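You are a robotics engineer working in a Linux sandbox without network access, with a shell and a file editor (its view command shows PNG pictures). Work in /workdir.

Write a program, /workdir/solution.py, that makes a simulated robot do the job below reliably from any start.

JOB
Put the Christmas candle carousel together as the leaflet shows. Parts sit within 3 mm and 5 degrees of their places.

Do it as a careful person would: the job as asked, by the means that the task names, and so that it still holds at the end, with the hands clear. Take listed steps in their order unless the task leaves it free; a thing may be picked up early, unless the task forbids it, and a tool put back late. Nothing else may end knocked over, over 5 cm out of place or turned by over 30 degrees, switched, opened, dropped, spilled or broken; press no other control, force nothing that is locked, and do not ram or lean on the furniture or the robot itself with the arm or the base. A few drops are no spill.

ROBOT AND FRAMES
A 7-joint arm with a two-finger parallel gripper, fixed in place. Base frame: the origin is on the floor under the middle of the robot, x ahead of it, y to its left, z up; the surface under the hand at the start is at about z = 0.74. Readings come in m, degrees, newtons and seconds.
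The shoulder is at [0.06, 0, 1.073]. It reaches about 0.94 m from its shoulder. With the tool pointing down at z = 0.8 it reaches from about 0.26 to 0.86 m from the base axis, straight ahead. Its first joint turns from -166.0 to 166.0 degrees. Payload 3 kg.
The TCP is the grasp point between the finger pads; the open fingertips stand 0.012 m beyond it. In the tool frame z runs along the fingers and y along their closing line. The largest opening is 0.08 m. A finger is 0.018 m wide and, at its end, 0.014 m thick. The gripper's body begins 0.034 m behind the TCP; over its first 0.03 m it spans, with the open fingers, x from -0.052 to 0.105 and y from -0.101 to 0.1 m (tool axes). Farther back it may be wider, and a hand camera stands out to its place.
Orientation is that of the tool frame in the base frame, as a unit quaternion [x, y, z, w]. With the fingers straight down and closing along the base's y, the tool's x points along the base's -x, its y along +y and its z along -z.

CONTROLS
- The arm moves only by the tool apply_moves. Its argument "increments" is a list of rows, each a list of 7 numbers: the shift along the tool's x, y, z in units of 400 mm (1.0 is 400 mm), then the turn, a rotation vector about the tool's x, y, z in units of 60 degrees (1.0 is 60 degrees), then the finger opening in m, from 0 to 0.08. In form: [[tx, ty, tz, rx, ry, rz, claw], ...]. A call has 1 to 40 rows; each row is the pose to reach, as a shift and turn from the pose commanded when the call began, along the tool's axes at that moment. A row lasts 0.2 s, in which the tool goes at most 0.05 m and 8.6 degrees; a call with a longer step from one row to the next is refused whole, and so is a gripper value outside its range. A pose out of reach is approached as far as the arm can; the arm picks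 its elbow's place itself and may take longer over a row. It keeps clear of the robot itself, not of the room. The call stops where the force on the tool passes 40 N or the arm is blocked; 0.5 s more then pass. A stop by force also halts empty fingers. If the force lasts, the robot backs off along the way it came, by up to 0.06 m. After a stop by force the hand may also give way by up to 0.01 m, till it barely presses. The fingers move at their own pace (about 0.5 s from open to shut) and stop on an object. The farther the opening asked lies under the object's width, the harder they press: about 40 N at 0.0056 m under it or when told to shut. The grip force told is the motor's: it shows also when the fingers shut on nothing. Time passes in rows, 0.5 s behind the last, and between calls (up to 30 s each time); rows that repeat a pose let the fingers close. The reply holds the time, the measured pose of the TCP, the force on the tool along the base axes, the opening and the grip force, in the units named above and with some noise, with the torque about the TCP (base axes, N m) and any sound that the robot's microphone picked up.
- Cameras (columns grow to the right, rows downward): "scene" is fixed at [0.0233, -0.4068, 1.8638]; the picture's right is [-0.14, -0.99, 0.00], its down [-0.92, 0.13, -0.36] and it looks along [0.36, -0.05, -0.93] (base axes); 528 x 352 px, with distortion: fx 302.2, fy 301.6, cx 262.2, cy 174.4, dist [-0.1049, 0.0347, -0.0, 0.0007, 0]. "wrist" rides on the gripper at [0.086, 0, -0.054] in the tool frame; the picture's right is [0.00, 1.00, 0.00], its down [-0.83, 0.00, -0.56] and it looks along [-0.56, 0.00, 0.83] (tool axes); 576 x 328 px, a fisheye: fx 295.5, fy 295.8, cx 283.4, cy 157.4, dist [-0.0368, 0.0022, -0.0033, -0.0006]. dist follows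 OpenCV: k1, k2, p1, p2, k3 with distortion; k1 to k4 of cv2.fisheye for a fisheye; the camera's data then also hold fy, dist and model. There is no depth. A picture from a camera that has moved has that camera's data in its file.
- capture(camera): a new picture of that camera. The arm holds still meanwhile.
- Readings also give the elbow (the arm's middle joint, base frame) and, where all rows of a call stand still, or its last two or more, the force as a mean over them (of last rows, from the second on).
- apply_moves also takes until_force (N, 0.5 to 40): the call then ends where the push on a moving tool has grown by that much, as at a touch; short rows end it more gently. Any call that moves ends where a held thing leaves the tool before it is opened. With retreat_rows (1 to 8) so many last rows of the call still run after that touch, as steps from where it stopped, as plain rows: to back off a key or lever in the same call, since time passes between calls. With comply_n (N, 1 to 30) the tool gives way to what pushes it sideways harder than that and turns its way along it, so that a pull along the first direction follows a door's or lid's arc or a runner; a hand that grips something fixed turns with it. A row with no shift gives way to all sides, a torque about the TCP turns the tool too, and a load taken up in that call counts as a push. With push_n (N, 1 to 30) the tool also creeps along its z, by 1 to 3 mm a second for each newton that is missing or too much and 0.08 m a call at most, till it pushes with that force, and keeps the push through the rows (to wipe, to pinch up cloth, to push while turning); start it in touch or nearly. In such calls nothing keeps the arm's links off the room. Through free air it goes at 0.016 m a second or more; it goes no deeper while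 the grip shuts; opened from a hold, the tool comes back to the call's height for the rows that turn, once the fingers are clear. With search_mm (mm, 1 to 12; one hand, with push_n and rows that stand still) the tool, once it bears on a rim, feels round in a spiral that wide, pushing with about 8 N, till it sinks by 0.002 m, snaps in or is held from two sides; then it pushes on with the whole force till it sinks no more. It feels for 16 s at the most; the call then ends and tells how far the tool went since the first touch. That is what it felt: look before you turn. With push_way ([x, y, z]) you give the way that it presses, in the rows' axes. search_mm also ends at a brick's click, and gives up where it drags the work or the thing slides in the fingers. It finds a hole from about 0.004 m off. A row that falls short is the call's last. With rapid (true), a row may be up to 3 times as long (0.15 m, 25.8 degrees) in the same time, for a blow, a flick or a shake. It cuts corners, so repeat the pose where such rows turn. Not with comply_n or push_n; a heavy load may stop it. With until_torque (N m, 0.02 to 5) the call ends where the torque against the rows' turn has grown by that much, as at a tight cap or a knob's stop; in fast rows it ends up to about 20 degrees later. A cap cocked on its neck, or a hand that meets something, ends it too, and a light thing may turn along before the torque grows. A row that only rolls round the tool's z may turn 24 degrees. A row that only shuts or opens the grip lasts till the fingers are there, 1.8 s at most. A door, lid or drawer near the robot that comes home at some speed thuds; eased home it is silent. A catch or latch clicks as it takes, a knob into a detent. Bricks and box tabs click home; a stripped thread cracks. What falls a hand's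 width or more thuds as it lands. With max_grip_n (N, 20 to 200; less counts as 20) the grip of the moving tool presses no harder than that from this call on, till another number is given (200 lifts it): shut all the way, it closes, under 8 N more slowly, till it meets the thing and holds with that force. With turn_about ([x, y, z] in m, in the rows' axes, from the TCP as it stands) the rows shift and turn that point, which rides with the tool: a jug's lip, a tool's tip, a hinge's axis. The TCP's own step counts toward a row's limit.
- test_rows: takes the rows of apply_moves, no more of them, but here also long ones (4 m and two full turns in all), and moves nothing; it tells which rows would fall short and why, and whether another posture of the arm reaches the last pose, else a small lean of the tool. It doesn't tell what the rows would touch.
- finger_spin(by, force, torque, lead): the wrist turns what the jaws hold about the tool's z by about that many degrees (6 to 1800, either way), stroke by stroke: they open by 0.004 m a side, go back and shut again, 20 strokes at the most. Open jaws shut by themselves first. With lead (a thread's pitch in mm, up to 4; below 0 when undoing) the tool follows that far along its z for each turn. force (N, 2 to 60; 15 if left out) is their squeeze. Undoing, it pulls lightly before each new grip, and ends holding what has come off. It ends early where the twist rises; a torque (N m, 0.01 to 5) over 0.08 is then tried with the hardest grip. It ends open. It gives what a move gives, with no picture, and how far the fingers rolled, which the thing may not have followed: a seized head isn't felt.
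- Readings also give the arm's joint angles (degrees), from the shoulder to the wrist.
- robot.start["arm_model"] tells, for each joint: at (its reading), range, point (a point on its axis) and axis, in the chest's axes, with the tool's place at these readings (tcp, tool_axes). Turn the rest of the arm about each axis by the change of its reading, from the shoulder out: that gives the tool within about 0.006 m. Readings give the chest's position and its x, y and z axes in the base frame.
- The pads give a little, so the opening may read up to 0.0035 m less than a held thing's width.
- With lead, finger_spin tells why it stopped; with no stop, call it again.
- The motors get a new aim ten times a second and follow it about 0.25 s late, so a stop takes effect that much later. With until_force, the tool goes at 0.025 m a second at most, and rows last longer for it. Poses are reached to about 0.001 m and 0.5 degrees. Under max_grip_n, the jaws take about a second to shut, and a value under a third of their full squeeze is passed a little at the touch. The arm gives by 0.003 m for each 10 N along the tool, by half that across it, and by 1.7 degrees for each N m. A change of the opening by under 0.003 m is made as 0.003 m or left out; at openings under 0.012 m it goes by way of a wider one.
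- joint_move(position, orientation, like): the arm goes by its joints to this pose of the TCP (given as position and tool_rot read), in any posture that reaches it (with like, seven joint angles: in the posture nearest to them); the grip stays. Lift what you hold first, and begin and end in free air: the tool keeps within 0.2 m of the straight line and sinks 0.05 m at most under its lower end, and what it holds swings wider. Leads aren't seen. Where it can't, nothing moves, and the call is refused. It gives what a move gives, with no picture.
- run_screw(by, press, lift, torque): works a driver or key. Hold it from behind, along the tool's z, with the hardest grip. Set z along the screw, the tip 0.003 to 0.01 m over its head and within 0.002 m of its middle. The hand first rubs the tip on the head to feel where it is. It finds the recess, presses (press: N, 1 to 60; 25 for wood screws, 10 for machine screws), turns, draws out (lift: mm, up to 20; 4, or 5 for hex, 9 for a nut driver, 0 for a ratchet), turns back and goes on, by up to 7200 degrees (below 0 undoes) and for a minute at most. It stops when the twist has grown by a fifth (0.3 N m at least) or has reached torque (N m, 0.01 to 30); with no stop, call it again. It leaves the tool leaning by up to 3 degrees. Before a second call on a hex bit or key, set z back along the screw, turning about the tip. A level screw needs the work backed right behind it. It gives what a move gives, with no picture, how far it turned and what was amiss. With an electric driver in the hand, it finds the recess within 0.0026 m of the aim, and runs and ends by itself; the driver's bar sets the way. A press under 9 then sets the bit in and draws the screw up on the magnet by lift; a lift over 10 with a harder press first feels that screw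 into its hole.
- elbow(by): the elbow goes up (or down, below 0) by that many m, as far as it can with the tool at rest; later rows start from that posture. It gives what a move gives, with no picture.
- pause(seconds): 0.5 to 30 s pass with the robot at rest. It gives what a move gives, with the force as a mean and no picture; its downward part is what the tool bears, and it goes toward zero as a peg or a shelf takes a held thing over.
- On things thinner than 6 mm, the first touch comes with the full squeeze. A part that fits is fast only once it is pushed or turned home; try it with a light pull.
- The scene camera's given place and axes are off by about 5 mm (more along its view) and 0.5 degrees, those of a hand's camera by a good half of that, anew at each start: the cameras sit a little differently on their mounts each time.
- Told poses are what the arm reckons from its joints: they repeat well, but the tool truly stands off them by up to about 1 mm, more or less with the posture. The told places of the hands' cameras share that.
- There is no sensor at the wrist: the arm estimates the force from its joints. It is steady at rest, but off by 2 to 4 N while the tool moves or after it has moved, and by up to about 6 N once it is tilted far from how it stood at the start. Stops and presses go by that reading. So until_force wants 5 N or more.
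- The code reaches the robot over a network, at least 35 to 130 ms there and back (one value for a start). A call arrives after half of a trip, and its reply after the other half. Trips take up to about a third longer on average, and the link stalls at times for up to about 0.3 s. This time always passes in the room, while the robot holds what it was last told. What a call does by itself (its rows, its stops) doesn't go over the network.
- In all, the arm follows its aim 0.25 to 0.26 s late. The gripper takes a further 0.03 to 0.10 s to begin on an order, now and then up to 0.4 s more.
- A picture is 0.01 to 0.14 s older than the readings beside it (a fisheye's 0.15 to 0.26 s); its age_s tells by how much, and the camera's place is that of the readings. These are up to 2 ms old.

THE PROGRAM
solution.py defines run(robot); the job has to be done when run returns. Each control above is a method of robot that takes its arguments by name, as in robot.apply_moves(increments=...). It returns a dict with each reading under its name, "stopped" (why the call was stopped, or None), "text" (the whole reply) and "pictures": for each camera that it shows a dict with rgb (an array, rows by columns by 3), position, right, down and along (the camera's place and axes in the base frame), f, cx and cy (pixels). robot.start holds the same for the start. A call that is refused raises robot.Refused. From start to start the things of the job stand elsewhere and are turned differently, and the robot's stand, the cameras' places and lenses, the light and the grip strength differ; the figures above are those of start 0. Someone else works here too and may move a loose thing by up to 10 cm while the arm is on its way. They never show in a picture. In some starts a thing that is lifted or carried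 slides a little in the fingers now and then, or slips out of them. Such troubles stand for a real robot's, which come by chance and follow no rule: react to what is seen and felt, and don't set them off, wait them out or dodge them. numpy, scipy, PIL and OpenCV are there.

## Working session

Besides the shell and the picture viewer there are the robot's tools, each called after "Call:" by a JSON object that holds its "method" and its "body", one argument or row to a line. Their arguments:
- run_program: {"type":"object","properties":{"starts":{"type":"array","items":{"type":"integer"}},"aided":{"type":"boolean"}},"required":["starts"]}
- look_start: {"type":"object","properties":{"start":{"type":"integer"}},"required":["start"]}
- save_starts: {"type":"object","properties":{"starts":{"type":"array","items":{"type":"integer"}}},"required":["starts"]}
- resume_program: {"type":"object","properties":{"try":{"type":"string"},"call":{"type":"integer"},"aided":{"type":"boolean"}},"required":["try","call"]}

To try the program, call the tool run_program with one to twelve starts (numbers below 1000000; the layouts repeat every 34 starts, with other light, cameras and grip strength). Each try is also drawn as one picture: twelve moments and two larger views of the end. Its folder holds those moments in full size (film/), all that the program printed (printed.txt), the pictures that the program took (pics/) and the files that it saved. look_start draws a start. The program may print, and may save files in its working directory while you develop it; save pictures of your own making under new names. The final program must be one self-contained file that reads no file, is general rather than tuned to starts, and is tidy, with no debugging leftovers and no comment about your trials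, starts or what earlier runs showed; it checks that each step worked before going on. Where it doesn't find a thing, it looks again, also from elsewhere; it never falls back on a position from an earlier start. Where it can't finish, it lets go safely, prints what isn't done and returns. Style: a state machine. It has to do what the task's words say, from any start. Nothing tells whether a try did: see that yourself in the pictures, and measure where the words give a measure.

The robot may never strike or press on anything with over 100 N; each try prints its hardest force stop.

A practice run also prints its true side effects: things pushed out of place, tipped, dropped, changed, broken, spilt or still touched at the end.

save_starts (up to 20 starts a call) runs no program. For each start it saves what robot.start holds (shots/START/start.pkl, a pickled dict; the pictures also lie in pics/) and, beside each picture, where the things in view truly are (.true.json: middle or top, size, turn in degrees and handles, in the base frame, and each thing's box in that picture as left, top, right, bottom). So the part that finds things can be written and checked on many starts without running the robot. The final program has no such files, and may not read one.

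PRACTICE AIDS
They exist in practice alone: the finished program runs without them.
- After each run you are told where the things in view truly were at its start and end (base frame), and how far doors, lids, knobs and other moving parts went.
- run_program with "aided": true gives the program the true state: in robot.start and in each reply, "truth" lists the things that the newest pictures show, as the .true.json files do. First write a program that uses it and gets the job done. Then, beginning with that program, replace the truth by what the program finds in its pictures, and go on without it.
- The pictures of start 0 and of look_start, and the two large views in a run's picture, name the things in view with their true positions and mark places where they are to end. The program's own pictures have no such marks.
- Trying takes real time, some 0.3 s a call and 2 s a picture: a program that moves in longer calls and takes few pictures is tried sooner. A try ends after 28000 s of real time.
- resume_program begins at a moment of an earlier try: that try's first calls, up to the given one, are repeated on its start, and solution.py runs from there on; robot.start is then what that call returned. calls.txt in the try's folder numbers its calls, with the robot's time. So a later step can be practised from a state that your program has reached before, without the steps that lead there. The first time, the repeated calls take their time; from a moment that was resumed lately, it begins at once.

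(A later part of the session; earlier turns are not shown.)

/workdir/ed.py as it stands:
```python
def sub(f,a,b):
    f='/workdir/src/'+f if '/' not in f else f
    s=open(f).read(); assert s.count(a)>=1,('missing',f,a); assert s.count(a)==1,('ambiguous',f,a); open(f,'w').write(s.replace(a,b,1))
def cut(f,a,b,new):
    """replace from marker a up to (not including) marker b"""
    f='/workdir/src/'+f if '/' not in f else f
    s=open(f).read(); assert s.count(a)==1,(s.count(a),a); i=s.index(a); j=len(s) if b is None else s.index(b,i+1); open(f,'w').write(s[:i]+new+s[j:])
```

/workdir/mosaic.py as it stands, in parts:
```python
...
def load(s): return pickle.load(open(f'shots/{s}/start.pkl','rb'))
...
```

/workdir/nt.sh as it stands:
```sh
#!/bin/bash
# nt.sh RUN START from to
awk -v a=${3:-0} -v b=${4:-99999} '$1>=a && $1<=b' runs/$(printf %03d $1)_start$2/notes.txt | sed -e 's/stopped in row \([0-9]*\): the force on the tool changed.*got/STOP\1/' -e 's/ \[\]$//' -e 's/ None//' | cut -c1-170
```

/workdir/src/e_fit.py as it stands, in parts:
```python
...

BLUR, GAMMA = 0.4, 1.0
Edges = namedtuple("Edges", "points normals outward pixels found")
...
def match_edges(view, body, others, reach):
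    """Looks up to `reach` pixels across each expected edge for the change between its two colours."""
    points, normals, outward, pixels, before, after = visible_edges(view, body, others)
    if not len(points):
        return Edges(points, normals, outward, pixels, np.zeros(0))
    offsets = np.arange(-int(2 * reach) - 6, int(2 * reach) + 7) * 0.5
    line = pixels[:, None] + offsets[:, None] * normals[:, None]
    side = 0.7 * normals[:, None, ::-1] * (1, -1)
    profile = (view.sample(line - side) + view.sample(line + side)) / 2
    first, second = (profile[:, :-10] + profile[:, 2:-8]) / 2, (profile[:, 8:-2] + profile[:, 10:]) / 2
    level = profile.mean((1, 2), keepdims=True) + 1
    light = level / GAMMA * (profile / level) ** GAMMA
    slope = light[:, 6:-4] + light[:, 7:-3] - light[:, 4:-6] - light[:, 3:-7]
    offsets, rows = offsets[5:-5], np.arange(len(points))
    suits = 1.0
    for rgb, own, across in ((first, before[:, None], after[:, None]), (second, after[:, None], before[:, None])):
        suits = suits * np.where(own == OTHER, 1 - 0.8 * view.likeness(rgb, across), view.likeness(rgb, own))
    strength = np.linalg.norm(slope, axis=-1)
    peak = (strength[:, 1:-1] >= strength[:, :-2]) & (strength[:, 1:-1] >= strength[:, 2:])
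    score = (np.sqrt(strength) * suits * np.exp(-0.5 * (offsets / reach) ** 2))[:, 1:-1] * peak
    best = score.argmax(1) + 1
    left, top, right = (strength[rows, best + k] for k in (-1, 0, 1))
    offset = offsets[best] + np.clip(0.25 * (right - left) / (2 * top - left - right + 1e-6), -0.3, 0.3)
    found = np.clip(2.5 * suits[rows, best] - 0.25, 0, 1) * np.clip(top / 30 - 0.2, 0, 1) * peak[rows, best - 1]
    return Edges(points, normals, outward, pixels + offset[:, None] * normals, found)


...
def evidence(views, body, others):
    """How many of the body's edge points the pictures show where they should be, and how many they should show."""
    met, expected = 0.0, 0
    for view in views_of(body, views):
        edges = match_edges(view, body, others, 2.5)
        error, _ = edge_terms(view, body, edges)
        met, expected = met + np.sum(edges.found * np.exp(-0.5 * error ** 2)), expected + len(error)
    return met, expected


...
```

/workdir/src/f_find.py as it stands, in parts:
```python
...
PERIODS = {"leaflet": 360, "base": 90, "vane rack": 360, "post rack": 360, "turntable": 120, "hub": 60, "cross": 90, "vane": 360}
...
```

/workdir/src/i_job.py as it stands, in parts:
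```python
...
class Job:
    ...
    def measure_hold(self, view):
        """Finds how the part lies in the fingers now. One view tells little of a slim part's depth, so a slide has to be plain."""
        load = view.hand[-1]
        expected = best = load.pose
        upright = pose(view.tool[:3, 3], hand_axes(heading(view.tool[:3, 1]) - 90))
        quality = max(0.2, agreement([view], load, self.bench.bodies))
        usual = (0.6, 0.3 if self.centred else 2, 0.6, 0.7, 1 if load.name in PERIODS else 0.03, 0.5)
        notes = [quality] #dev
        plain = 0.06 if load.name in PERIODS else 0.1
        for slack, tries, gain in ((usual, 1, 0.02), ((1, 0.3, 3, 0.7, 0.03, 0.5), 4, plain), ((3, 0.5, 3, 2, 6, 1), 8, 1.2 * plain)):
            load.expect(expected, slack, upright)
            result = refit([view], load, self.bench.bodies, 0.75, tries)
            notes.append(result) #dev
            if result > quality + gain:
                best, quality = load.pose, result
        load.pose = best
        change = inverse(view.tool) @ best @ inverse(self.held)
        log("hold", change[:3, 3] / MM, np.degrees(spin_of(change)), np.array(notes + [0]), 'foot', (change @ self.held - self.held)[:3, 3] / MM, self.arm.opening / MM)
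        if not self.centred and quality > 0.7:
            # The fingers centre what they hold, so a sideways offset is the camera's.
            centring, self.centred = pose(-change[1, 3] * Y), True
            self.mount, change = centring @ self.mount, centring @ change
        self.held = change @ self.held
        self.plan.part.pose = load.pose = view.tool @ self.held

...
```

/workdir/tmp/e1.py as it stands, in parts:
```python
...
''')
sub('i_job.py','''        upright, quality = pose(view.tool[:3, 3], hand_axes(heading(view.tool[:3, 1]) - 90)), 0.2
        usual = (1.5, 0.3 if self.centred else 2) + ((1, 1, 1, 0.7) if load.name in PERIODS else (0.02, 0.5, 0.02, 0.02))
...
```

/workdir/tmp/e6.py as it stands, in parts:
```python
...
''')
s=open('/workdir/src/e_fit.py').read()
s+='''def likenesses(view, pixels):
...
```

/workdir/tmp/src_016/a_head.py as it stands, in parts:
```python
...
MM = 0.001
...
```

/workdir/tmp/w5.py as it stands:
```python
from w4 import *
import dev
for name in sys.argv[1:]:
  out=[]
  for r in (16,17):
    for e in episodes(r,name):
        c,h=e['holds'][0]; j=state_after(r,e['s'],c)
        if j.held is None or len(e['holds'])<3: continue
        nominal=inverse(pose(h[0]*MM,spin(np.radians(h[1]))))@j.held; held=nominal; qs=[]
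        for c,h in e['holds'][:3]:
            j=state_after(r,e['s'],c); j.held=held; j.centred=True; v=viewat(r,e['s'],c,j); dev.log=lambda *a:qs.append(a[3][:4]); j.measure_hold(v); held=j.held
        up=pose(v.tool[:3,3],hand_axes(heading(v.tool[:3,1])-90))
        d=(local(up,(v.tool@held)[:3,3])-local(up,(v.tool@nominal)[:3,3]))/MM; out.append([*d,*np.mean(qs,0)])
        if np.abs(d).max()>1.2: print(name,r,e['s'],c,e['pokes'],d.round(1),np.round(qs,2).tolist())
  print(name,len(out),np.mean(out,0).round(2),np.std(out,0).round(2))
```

```bash
cd /workdir && python3 - <<'E'
from ed import *
sub('e_fit.py','''    level = profile.mean((1, 2), keepdims=True) + 1
    light = level / GAMMA * (profile / level) ** GAMMA
''','''    light = profile ** 2 / (2 * profile.mean((1, 2), keepdims=True) + 1)
''')
sub('e_fit.py','BLUR, GAMMA = 0.4, 1.0','BLUR, FACETS = 0.4, 0.3 * MM')
sub('e_fit.py','''        met, expected = met + np.sum(edges.found * np.exp(-0.5 * error ** 2)), expected + len(error)
''','''        swells = np.linspace(-FACETS, FACETS, 5)[:, None] * view.focal[0] / np.linalg.norm(view.eye - body.centre)
        met += np.max(np.exp(-0.5 * (error - swells * edges.outward) ** 2) @ edges.found)
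        expected += len(error)
''')
sub('i_job.py','''        usual = (0.6, 0.3 if self.centred else 2, 0.6, 0.7, 1 if load.name in PERIODS else 0.03, 0.5)
''','''        depth, pitch, plain = (0.6, 1, 0.06) if load.name in PERIODS else (0.08, 0.03, 0.1)
        usual = (depth, 0.3 if self.centred else 2, 0.6, 0.7, pitch, 0.5)
''')
sub('i_job.py','''        plain = 0.06 if load.name in PERIODS else 0.1
''','')
E
python3 tmp/w5.py singer snowman candle post turntable
```

```text
singer 16 9 105 0 [ 2.3 -0.5 -0.3] [[0.47, 0.62, 0.72, 0.73], [0.79, 0.79, 0.79, 0.79], [0.75, 0.75, 0.76, 0.76]]
singer 34 [ 0.07 -0.08 -0.11  0.62  0.68  0.69  0.69] [0.43 0.33 0.34 0.06 0.05 0.05 0.05]
snowman 16 7 96 0 [0.1 1.4 0. ] [[0.33, 0.82, 0.83, 0.83], [0.77, 0.78, 0.78, 0.79], [0.75, 0.75, 0.76, 0.76]]
snowman 17 7 79 0 [ 6.1 -0.4 -0.7] [[0.24, 0.53, 0.86, 0.86], [0.65, 0.69, 0.7, 0.69], [0.71, 0.73, 0.72, 0.71]]
snowman 17 20 140 0 [-0.1 -0.6  1.3] [[0.39, 0.7, 0.71, 0.72], [0.22, 0.65, 0.66, 0.68], [0.64, 0.65, 0.65, 0.65]]
snowman 19 [ 0.34 -0.07 -0.    0.55  0.63  0.63  0.64] [1.36 0.46 0.45 0.05 0.06 0.07 0.07]
candle 16 6 475 0 [-0.3 -0.4 -3.3] [[0.57, 0.85, 0.84, 0.85], [0.6, 0.71, 0.73, 0.75], [0.56, 0.56, 0.57, 0.6]]
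candle 16 10 389 0 [-0.   0.2 -1.5] [[0.71, 0.86, 0.86, 0.88], [0.44, 0.46, 0.44, 0.45], [0.42, 0.45, 0.45, 0.46]]
candle 16 10 447 0 [-0.1  0.  -2.9] [[0.32, 0.36, 0.41, 0.42], [0.4, 0.52, 0.53, 0.59], [0.41, 0.42, 0.44, 0.47]]
candle 16 10 476 0 [-0.1 -0.5 -5.9] [[0.34, 0.76, 0.76, 0.72], [0.6, 0.76, 0.76, 0.77], [0.67, 0.69, 0.68, 0.72]]
candle 16 12 384 0 [-0.   0.2 -1.3] [[0.65, 0.9, 0.89, 0.92], [0.71, 0.71, 0.71, 0.71], [0.59, 0.6, 0.6, 0.59]]
candle 16 12 435 0 [-0.2  0.3 -1.5] [[0.58, 0.71, 0.71, 0.71], [0.63, 0.77, 0.77, 0.77], [0.74, 0.74, 0.73, 0.74]]
candle 16 13 521 0 [-0.  -0.4 -1.7] [[0.56, 0.89, 0.88, 0.9], [0.77, 0.78, 0.76, 0.78], [0.77, 0.77, 0.77, 0.78]]
candle 16 13 551 0 [-0.  -0.4 -2.7] [[0.38, 0.9, 0.91, 0.89], [0.54, 0.61, 0.61, 0.61], [0.53, 0.53, 0.5, 0.54]]
candle 16 14 362 0 [-0.   0.1 -3. ] [[0.63, 0.89, 0.88, 0.87], [0.66, 0.81, 0.84, 0.84], [0.8, 0.81, 0.84, 0.84]]
candle 16 14 391 0 [-0.1  0.3 -1.5] [[0.69, 0.82, 0.82, 0.84], [0.75, 0.75, 0.77, 0.78], [0.64, 0.68, 0.69, 0.7]]
candle 16 14 450 0 [-2.2  0.3  2.3] [[0.33, 0.45, 0.53, 0.56], [0.38, 0.56, 0.63, 0.66], [0.4, 0.4, 0.5, 0.53]]
candle 17 0 582 0 [ 0.3 -0.   4.4] [[0.2, 0.3, 0.27, 0.36], [0.2, 0.48, 0.5, 0.33], [0.42, 0.44, 0.47, 0.27]]
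candle 17 2 389 0 [-0.   0.  -1.5] [[0.71, 0.86, 0.85, 0.89], [0.67, 0.68, 0.68, 0.69], [0.64, 0.65, 0.66, 0.69]]
candle 17 2 418 0 [-0.  -0.1 -1.2] [[0.72, 0.85, 0.85, 0.87], [0.77, 0.82, 0.83, 0.84], [0.8, 0.83, 0.82, 0.82]]
candle 17 7 479 0 [-0.2  0.2 -2.7] [[0.64, 0.87, 0.88, 0.89], [0.79, 0.81, 0.79, 0.8], [0.67, 0.7, 0.71, 0.71]]
candle 17 7 508 0 [-0.1 -0.4 -4. ] [[0.54, 0.85, 0.89, 0.9], [0.65, 0.8, 0.82, 0.83], [0.73, 0.78, 0.77, 0.81]]
candle 17 9 391 0 [-0.   0.  -1.2] [[0.75, 0.87, 0.86, 0.88], [0.82, 0.8, 0.8, 0.79], [0.8, 0.8, 0.79, 0.82]]
candle 17 11 385 0 [-0.  -0.2 -1.5] [[0.62, 0.87, 0.87, 0.89], [0.79, 0.81, 0.8, 0.83], [0.79, 0.8, 0.8, 0.78]]
candle 17 12 426 0 [-0.   0.2 -1.3] [[0.6, 0.84, 0.85, 0.88], [0.39, 0.48, 0.47, 0.48], [0.36, 0.39, 0.39, 0.38]]
candle 17 12 456 0 [-0.   0.4 -1.4] [[0.63, 0.85, 0.83, 0.86], [0.75, 0.75, 0.73, 0.76], [0.6, 0.62, 0.62, 0.6]]
candle 17 15 357 0 [-0.  -0.4 -2.6] [[0.37, 0.88, 0.88, 0.91], [0.69, 0.78, 0.78, 0.8], [0.84, 0.82, 0.83, 0.84]]
candle 17 15 386 0 [-0.   0.1 -1.4] [[0.51, 0.86, 0.86, 0.87], [0.72, 0.73, 0.72, 0.74], [0.56, 0.63, 0.64, 0.66]]
candle 17 15 416 0 [-0.  -0.4 -2.8] [[0.56, 0.88, 0.89, 0.9], [0.81, 0.82, 0.82, 0.83], [0.7, 0.72, 0.73, 0.73]]
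candle 17 20 528 0 [-0.  -0.2 -1.3] [[0.66, 0.85, 0.86, 0.87], [0.49, 0.5, 0.5, 0.5], [0.49, 0.46, 0.46, 0.46]]
candle 17 20 579 0 [-0.  -0.4 -1.7] [[0.44, 0.86, 0.86, 0.85], [0.77, 0.82, 0.82, 0.84], [0.75, 0.76, 0.76, 0.77]]
candle 17 20 611 0 [-0.  -0.6 -2.1] [[0.58, 0.84, 0.85, 0.87], [0.72, 0.74, 0.74, 0.74], [0.56, 0.58, 0.6, 0.63]]
candle 17 25 419 0 [-0.  -0.2 -1.3] [[0.61, 0.83, 0.84, 0.86], [0.77, 0.77, 0.77, 0.78], [0.65, 0.66, 0.67, 0.69]]
candle 17 25 449 0 [-0.  -0.1 -2.4] [[0.64, 0.85, 0.85, 0.82], [0.68, 0.67, 0.67, 0.6], [0.63, 0.64, 0.64, 0.69]]
candle 17 28 421 0 [-0.  -0.2 -1.5] [[0.58, 0.86, 0.87, 0.89], [0.69, 0.75, 0.76, 0.75], [0.76, 0.77, 0.78, 0.78]]
candle 64 [-0.14 -0.05 -1.19  0.63  0.72  0.73  0.74] [0.3  0.31 1.3  0.12 0.12 0.11 0.11]
post 16 14 246 0 [ 0.2 -0.   1.2] [[0.78, 0.89, 0.9, 0.9], [0.88, 0.88, 0.89, 0.89], [0.87, 0.88, 0.88, 0.88]]
post 16 14 304 0 [ 0.3 -0.3  1.2] [[0.74, 0.94, 0.94, 0.93], [0.83, 0.87, 0.87, 0.87], [0.79, 0.8, 0.8, 0.79]]
post 17 16 287 0 [ 0.1 -0.3  1.6] [[0.76, 0.84, 0.87, 0.86], [0.84, 0.85, 0.85, 0.85], [0.78, 0.79, 0.8, 0.8]]
post 17 25 274 0 [-0.1  0.2 -2.2] [[0.74, 0.92, 0.91, 0.9], [0.9, 0.9, 0.9, 0.88], [0.9, 0.9, 0.9, 0.89]]
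post 68 [ 0.08 -0.01  0.52  0.82  0.87  0.87  0.87] [0.1  0.34 0.49 0.05 0.03 0.03 0.03]
turntable 20 [ 0.09 -0.12  0.13  0.82  0.87  0.87  0.87] [0.26 0.41 0.36 0.09 0.08 0.08 0.08]
```

```bash
cd /workdir && ./nt.sh 17 0 640 842 | grep "PRINT\|PLAN\|locate hub\|SEATED" | cut -c1-120 | head -50;  ./nt.sh 17 28 | grep -B3 "base is not" | cut -c1-150
```

```text
652 locate hub [0.99 -0.31 -1.57] [-0.10 -0.06 -0.39] 0.86
652 locate hub [-0.00 0.00 0.00] [0.01 0.01 0.01] 0.86
655 locate hub [1.02 -0.33 0.55] [-0.14 -0.09 0.01] 0.88
655 locate hub [-0.00 -0.00 0.00] [0.00 0.00 0.00] 0.88
662 locate hub [1.87 0.09 -0.49] [-0.61 1.73 0.38] 0.79
662 locate hub [0.00 -0.00 -0.00] [-0.01 0.00 -0.02] 0.79
662 SEATED vane pokes 0 -58.71
662 PLAN vane [0.204 -0.363 0.747] 1.59 seat [22.00 0.00 15.80] lean -0.00 roll 14.00 [-69 18 2 134 8 52 79] [-56 18 -1 
680 locate hub [1.07 -0.30 0.60] [-0.50 1.03 0.27] 0.80
680 locate hub [-0.00 -0.00 -0.00] [-0.00 0.01 -0.01] 0.80
683 locate hub [1.26 -0.40 0.19] [-0.63 1.86 -0.12] 0.74
683 locate hub [-0.00 -0.00 -0.01] [-0.00 -0.00 0.00] 0.74
690 locate hub [1.32 -1.29 -0.91] [0.84 1.22 1.18] 0.73
690 locate hub [-0.00 0.00 0.01] [0.01 0.01 -0.05] 0.73
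690 SEATED vane pokes 0 -58.71
690 PLAN vane [0.298 -0.253 0.746] 3.01 seat [22.00 0.00 13.80] lean -9.99 roll 19.00 [-31 3 -6 160 -39 38 20] [-53 26 -
708 locate hub [1.92 -1.40 -0.46] [0.13 0.41 -0.37] 0.76
708 locate hub [0.01 0.00 -0.01] [0.00 -0.01 0.02] 0.76
711 locate hub [1.57 -1.15 0.85] [0.88 1.34 -0.11] 0.73
711 locate hub [0.00 -0.00 0.00] [-0.01 0.00 0.01] 0.73
718 locate hub [1.34 -1.44 -0.32] [0.56 0.74 -0.12] 0.76
718 locate hub [0.00 -0.00 -0.01] [-0.00 0.00 0.00] 0.76
718 SEATED vane pokes 0 -58.71
718 PLAN vane [0.742 -0.262 0.747] 3.33 seat [22.00 0.00 13.80] lean -0.00 roll 25.00 [-23 69 3 44 6 81 87] [-52 9 -0 11
737 locate hub [1.39 -0.72 0.19] [0.65 0.47 -0.60] 0.70
737 locate hub [0.00 0.00 0.00] [-0.00 0.01 0.04] 0.70
740 locate hub [1.32 -0.40 0.40] [1.36 0.78 0.11] 0.64
740 locate hub [0.00 0.00 -0.01] [-0.00 -0.00 -0.01] 0.64
747 locate hub [1.89 0.46 -1.03] [0.21 0.67 -1.37] 0.60
747 locate hub [-0.00 -0.00 0.05] [-0.01 0.02 0.14] 0.61
747 SEATED vane pokes 0 -58.71
747 PLAN vane [0.854 -0.287 0.748] 1.90 seat [22.00 0.00 15.80] lean 9.99 roll 14.00 [-14 57 -7 76 -11 27 -53] [-64 12 9
765 locate hub [0.28 0.54 -0.24] [0.07 0.91 0.31] 0.58
765 locate hub [-0.01 0.00 -0.01] [0.00 -0.01 -0.03] 0.58
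768 locate hub [-0.03 0.30 0.25] [-0.29 0.52 -0.68] 0.41
768 locate hub [-0.05 0.32 0.24] [-0.30 0.54 -0.62] 0.41
768 PRINT align: the hub is not where it was
777 locate hub [1.55 -0.34 2.45] [0.19 0.80 2.09] 0.72
777 locate hub [-0.02 -0.11 0.02] [0.03 0.02 -0.50] 0.72
779 PLAN vane [0.452 -0.380 1.105] 0.49 seat [22.16 -0.34 16.02] lean 12.91 roll 0.00 [-64 14 10 110 -7 70 -189]
783 locate hub [0.26 0.65 -1.16] [-0.02 0.95 -1.47] 0.60
783 locate hub [-0.00 0.01 0.00] [-0.05 0.03 0.11] 0.60
786 locate hub [-0.20 0.76 0.35] [-0.24 0.49 -0.89] 0.44
786 locate hub [-0.19 0.77 0.36] [-0.26 0.51 -0.81] 0.44
786 PRINT align: the hub is not where it was
795 locate hub [1.64 -0.24 0.79] [0.16 0.79 1.82] 0.74
795 locate hub [-0.04 -0.08 0.02] [0.03 0.01 -0.43] 0.74
797 PLAN vane [0.444 -0.317 1.100] 0.51 seat [20.51 -0.10 18.56] lean 17.65 roll 0.00 [-64 16 11 105 -8 76 -189]
801 locate hub [0.27 0.18 -2.31] [-0.14 0.83 -1.90] 0.57
801 locate hub [0.03 -0.01 0.04] [-0.06 0.06 0.16] 0.57
350 grasp 13.20 [0.12 -0.29 0.00] [-0.24 -0.08 -0.07] [-0.20 -0.55 2.43]
353 hold [0.21 -0.10 0.41] [-0.21 0.08 -0.06] [0.54 0.81 0.81 0.81 0.00] foot [0.23 -0.09 0.35] 13.20
359 locate base [-0.874 0.229 0.892] [0.04 -0.03 -0.02] 0.44
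359 PRINT align: the base is not where it was
--
370 hold [0.00 0.00 -0.00] [0.00 0.00 0.00] [0.81 0.81 0.81 0.81 0.00] foot [0.00 0.00 -0.00] 13.20
370 PLAN cross [0.517 0.385 1.141] 0.51 seat [-0.10 38.33 14.41] lean 0.00 roll 0.00 [28 39 -0 81 -0 60 41]
374 locate base [-0.24 2.00 0.68] [-0.01 -0.02 -0.01] 0.44
374 PRINT align: the base is not where it was
```

```bash
cd /workdir && ls && wc -l src/*.py && cat src/a_head.py src/f_kit.py
```

```text
build.py
cl.py
dev.py
devlib.py
devrun.py
devtail.py
ed.py
ex.py
geo.py
mosaic.py
nt.sh
old
pics
pv.py
rec.py
runs
shots
solution.py
src
start0
tmp
up.py
   97 src/a_head.py
  152 src/b_shape.py
  101 src/c_parts.py
  133 src/d_view.py
  175 src/e_fit.py
  195 src/f_find.py
  182 src/f_kit.py
  156 src/g_arm.py
  287 src/h_plan.py
  377 src/i_job.py
 1855 total
"""Builds the Christmas candle carousel in the order of its leaflet."""
import functools
import itertools
from collections import namedtuple
from dataclasses import dataclass

import cv2
import numpy as np
from numpy.linalg import inv as inverse
from scipy.spatial import KDTree
from scipy.spatial.transform import Rotation

MM = 0.001
X, Y, Z = np.eye(3)
TABLE = 0.74


# ---------------------------------------------------------------- poses (4 x 4 matrices)

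def unit(v):
    v = np.asarray(v, float)
    return v / (np.linalg.norm(v, axis=-1, keepdims=True) + 1e-12)


def spin(vector):
    return Rotation.from_rotvec(vector).as_matrix()


def turn(axis, degrees):
    return spin(unit(axis) * np.radians(degrees))


def spin_of(matrix):
    return Rotation.from_matrix(matrix[:3, :3]).as_rotvec()


def pose(position=(0, 0, 0), axes=np.eye(3)):
    result = np.eye(4)
    result[:3, :3], result[:3, 3] = axes, position
    return result


def place(frame, points):
    return np.asarray(points, float) @ frame[:3, :3].T + frame[:3, 3]


def local(frame, points):
    return (np.asarray(points, float) - frame[:3, 3]) @ frame[:3, :3]


def shifted(frame, shift):
    return pose(frame[:3, 3] + shift, frame[:3, :3])


def turned_about(frame, point, axes):
    return pose(point + axes @ (frame[:3, 3] - point), axes @ frame[:3, :3])


def twist(vector):
    return pose(vector[:3], spin(vector[3:]))


def between(first, second, share):
    return pose(first[:3, 3] + share * (second[:3, 3] - first[:3, 3]),
                first[:3, :3] @ spin(share * spin_of(inverse(first) @ second)))


def apart(first, second):
    """Distance in m and angle in degrees between two poses."""
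    step = inverse(first) @ second
    return np.linalg.norm(step[:3, 3]), np.degrees(np.linalg.norm(spin_of(step)))


def heading(vector):
    return np.degrees(np.arctan2(vector[1], vector[0]))


def toward(degrees):
    return np.array([np.cos(np.radians(degrees)), np.sin(np.radians(degrees)), 0.0])


def wrap(degrees, period=360.0):
    return (degrees + period / 2) % period - period / 2


def angle(first, second):
    return np.degrees(np.arccos(np.clip(unit(first) @ unit(second), -1, 1)))


def swing(first, second):
    """The shortest rotation that takes one direction to another."""
    axis = np.cross(first, second)
    if np.linalg.norm(axis) < 1e-9:
        axis = np.cross(first, (0.3, 0.5, 0.8))
    return turn(axis, angle(first, second))


# ---------------------------------------------------------------- the leaflet's steps and the state of the work

@dataclass(eq=False)
class Seat:
    """A part's place: its frame on the carrier, how deep the part goes on, and the angle between the turns it may have."""

    names: tuple
    carrier: str
    frame: np.ndarray
    depth: float
    period: int


STEPS = [[Seat(names, carrier, frame, depth * MM, period) for frame in frames] for names, carrier, frames, depth, period in (
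    (("turntable",), "base", ring(0, 1, 0, 22), 52.2, 15),
    (("singer", "snowman"), "turntable", ring(30, 3, 0, 6), 9.4, 15),
    (("post",), "base", ring(62, 4, 0, 18), 15.6, 15),
    (("cross",), "base", ring(0, 1, 0, 123.2), 13.8, 90),
    (("candle",), "base", ring(83, 4, 45, 18), 14.8, 15),
    (("hub",), "turntable", ring(0, 1, 30, 134.7), 14.3, 15),
    (("vane",), "hub", ring(17.5, 6, 0, 23), 16.1, 360),
)]
CUPS, ROTOR = STEPS[4], {"turntable": STEPS[1], "hub": STEPS[6]}


@functools.cache
def carousel_shape(name):
    """The room that the carousel takes once the parts of this name are on."""
    shape, frames = Shape(5), {"base": np.eye(4)}
    for seat, *_ in STEPS:
        frames[seat.names[0]] = frames[seat.carrier] @ seat.frame
        points = place(frames[seat.names[0]], SHAPES[seat.names[0]].points) / MM
        radius = np.linalg.norm(points[:, :2], axis=1).max()
        shape.lathe(WOOD, [(radius, 0), (radius, points[:, 2].max())])
        if name in seat.names:
            break
    return shape.done()


def turning(point, degrees):
    return turned_about(np.eye(4), point, turn(Z, degrees))


class Bench:
    """What is known of the table: its corners, the things on it, and which of them sit in their seats."""

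    def __init__(self, table):
        self.table, self.bodies, self.seated, self.in_hand = table, [], {}, None

    def named(self, *names):
        return [body for body in self.bodies if body.name in names]

    def loose(self, *names):
        return [body for body in self.named(*names) if body not in self.seated.values()]

    def missing(self):
        counts = {name: count - len(self.named(name)) - (name == self.in_hand) for name, count in COUNTS.items()}
        return {name: count for name, count in counts.items() if count > 0}

    def carrier(self, seat):
        return self.named(seat.carrier)[0]

    def open_seats(self):
        """The empty seats of the first step that is not done."""
        empty = ([seat for seat in step if seat not in self.seated] for step in STEPS)
        empty = ([seat for seat in step if seat not in self.seated] for n, step in enumerate(STEPS) if n not in SKIP) #dev
        return next(filter(None, empty), [])

    def stack(self, body):
        """The body and all that sits on it."""
        return [body] + [rider for seat, part in self.seated.items() if seat.carrier == body.name for rider in self.stack(part)]

    def move(self, body, motion):
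        for rider in self.stack(body):
            rider.pose = motion @ rider.pose

    def follow(self, views, body, motions):
        self.move(body, best_move(views_of(body, views, 2) or views[-1:], self.stack(body), self.bodies, motions))

    def unseat(self, body):
        riders = self.stack(body)
        self.seated = {seat: part for seat, part in self.seated.items() if part not in riders}

    def sits(self, body, seat, leeway=1.0):
        offset = inverse(self.carrier(seat).pose @ seat.frame) @ body.pose
        askew = abs(wrap(heading(offset[:3, 0]), seat.period)) if seat.period >= 90 else 0
        return np.linalg.norm(offset[:3, 3]) < 3 * MM * leeway and max(askew, angle(offset[:3, 2], Z)) < 5 * leeway

    def refit(self, views, body, expected, slack, least=FOUND):
        """Fits a body near a pose and moves what sits on it along; tells whether it is there."""
        known = body.pose
        self.move(body, expected @ inverse(known))
        body.expect(expected, slack)
        quality = refit(views, body, self.bodies, least + 0.17)
        fitted, body.pose = body.pose, expected
        self.move(body, (fitted if quality > least else known) @ inverse(expected))
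        log("locate", body.name, (place(fitted, body.shape.centre) - place(known, body.shape.centre)) / MM, np.degrees(spin_of(fitted @ inverse(known))), quality)
        return quality > least

    def locate(self, views, body):
        """Fits a body that should be near its known pose; tells whether it is there."""
        if body in self.seated.values():
            return self.locate_rotor(views, body)
        if body.pose[2, 2] < 0.996 or body.name == "vane":
            return self.refit(views, body, settled(body), (3, 3, 1.5, 4, 3, 3))
        slack = (3, 3, 0.05 if body.name == "candle" else 1, 0.05, 0.05, 4 if body.name in PERIODS else 0.01)
        return self.refit(views, body, settled(body), slack)

    def locate_rotor(self, views, body):
        """Finds how far the turntable or the hub has turned. The turntable lies in the shade, so the base tells where it is."""
        base, period = self.named("base")[0], PERIODS[body.name] if self.stack(body) == [body] else 360
        if body.name == "turntable" and not self.locate(views, base):
            return False
        slack, least = ((1.5, 1.5, 0.7, 0.2, 0.2), FOUND) if body.name == "hub" else ((0.1, 0.1, 0.1, 0.03, 0.03), 0.22)
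        centred = base.pose @ pose(local(base.pose, body.position) * Z, turn(Z, heading(base.pose[:3, :3].T @ body.pose[:3, 0])))
        self.move(body, centred @ inverse(body.pose))
        self.follow(views, body, [turning(body.position, degrees) for degrees in sorted(range(-period // 2, period // 2, 6), key=abs)])
        guesses, best, most = [centred, body.pose][:1 + (apart(centred, body.pose)[1] > 1)], centred, 0.0
        for expected, play in itertools.product(guesses, (4, 0.7)):
            if self.refit(views, body, expected, (*slack, play), least):
                met = sum(evidence(views, rider, self.bodies)[0] for rider in self.stack(body))
                if met > 1.05 * most:
                    best, most = body.pose, met
        self.move(body, best @ inverse(body.pose))
        log("ROTOR", body.name, apart(centred, best)[1]) if apart(centred, best)[1] > 3 else 0
        return most > 0

    def confirm(self, views, seat):
        """Tells whether a part sits in its seat; if it plainly does not, it counts as loose from now on."""
        body = self.seated[seat]
        home = body.pose
        body.expect(home, (0.5, 0.5, 0.5, 0.3, 0.3, 1))
        usual = refit(views, body, self.bodies, tries=1)
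        body.expect(home, (1, 1, 4, 3, 3, 3), home)
        quality = refit(views, body, self.bodies, 0.6)
        leeway = max(1, min(np.linalg.norm(view.eye - body.centre) for view in views) / 0.15)
        astray = quality > max(0.6, usual + 0.2) and not self.sits(body, seat, leeway)
        log("confirm", body.name, (inverse(home) @ body.pose)[:3, 3] / MM, np.degrees(spin_of(inverse(home) @ body.pose)), usual, quality, astray)
        if not astray:
            body.pose = home
        if astray or usual < 0.3 and is_gone(views, body, self.bodies):
            log("UNSEAT", body.name)
            self.unseat(body)
        return seat in self.seated

    def seek(self, views):
        """Looks for all that is missing: as it was laid out, then also on the table's very rim, then as it may have fallen."""
        for rim, kinds in ((0.015, [RESTS]), (-0.01, [RESTS, FALLS])):
            search = Search(views, self.bodies, self.table, rim) if self.missing() else None
            for rests in kinds:
                for name, count in self.missing().items():
                    if name in rests:
                        self.bodies += search.find(name, count, rests[name])

    def review(self, views):
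        """Follows what has moved, and seeks what is no longer where it was."""
        for base in self.named("base"):
            if views_of(base, views) and not self.locate(views, base):
                for reach in (0.125, 0.025):
                    self.follow(views, base, [pose((*shift, 0)) for shift in pixel_grid((-5, -5), (6, 6), 1) * reach / 5])
                self.follow(views, base, [turning(base.position, degrees) for degrees in range(-45, 45, 5)])
                self.locate(views, base)
        for body in self.named(*ROTOR):
            if body in self.seated.values() and views_of(body, views):
                self.locate(views, body)
        done = sum(all(seat in self.seated for seat in step) for step in STEPS[:-1])
        for seat in itertools.chain(*STEPS[max(0, done - 1):]):
            if seat in self.seated and views_of(self.seated[seat], views):
                self.confirm(views, seat)
        for body in self.loose(*set(SHAPES) - {"base"}):
            met, expected = evidence(views, body, self.bodies)
            if met < FOUND * (expected - 30) and not self.locate(views, body) and is_gone(views, body, self.bodies):
                log("GONE", body.name, body.centre)
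                self.bodies.remove(body)
        log("missing", self.missing()) if self.missing() else 0
        self.seek(views)
        for seat in itertools.chain(*STEPS):
            for body in self.loose(*seat.names):
                if seat not in self.seated and self.named(seat.carrier) and self.sits(body, seat):
                    self.seated[seat] = body
```

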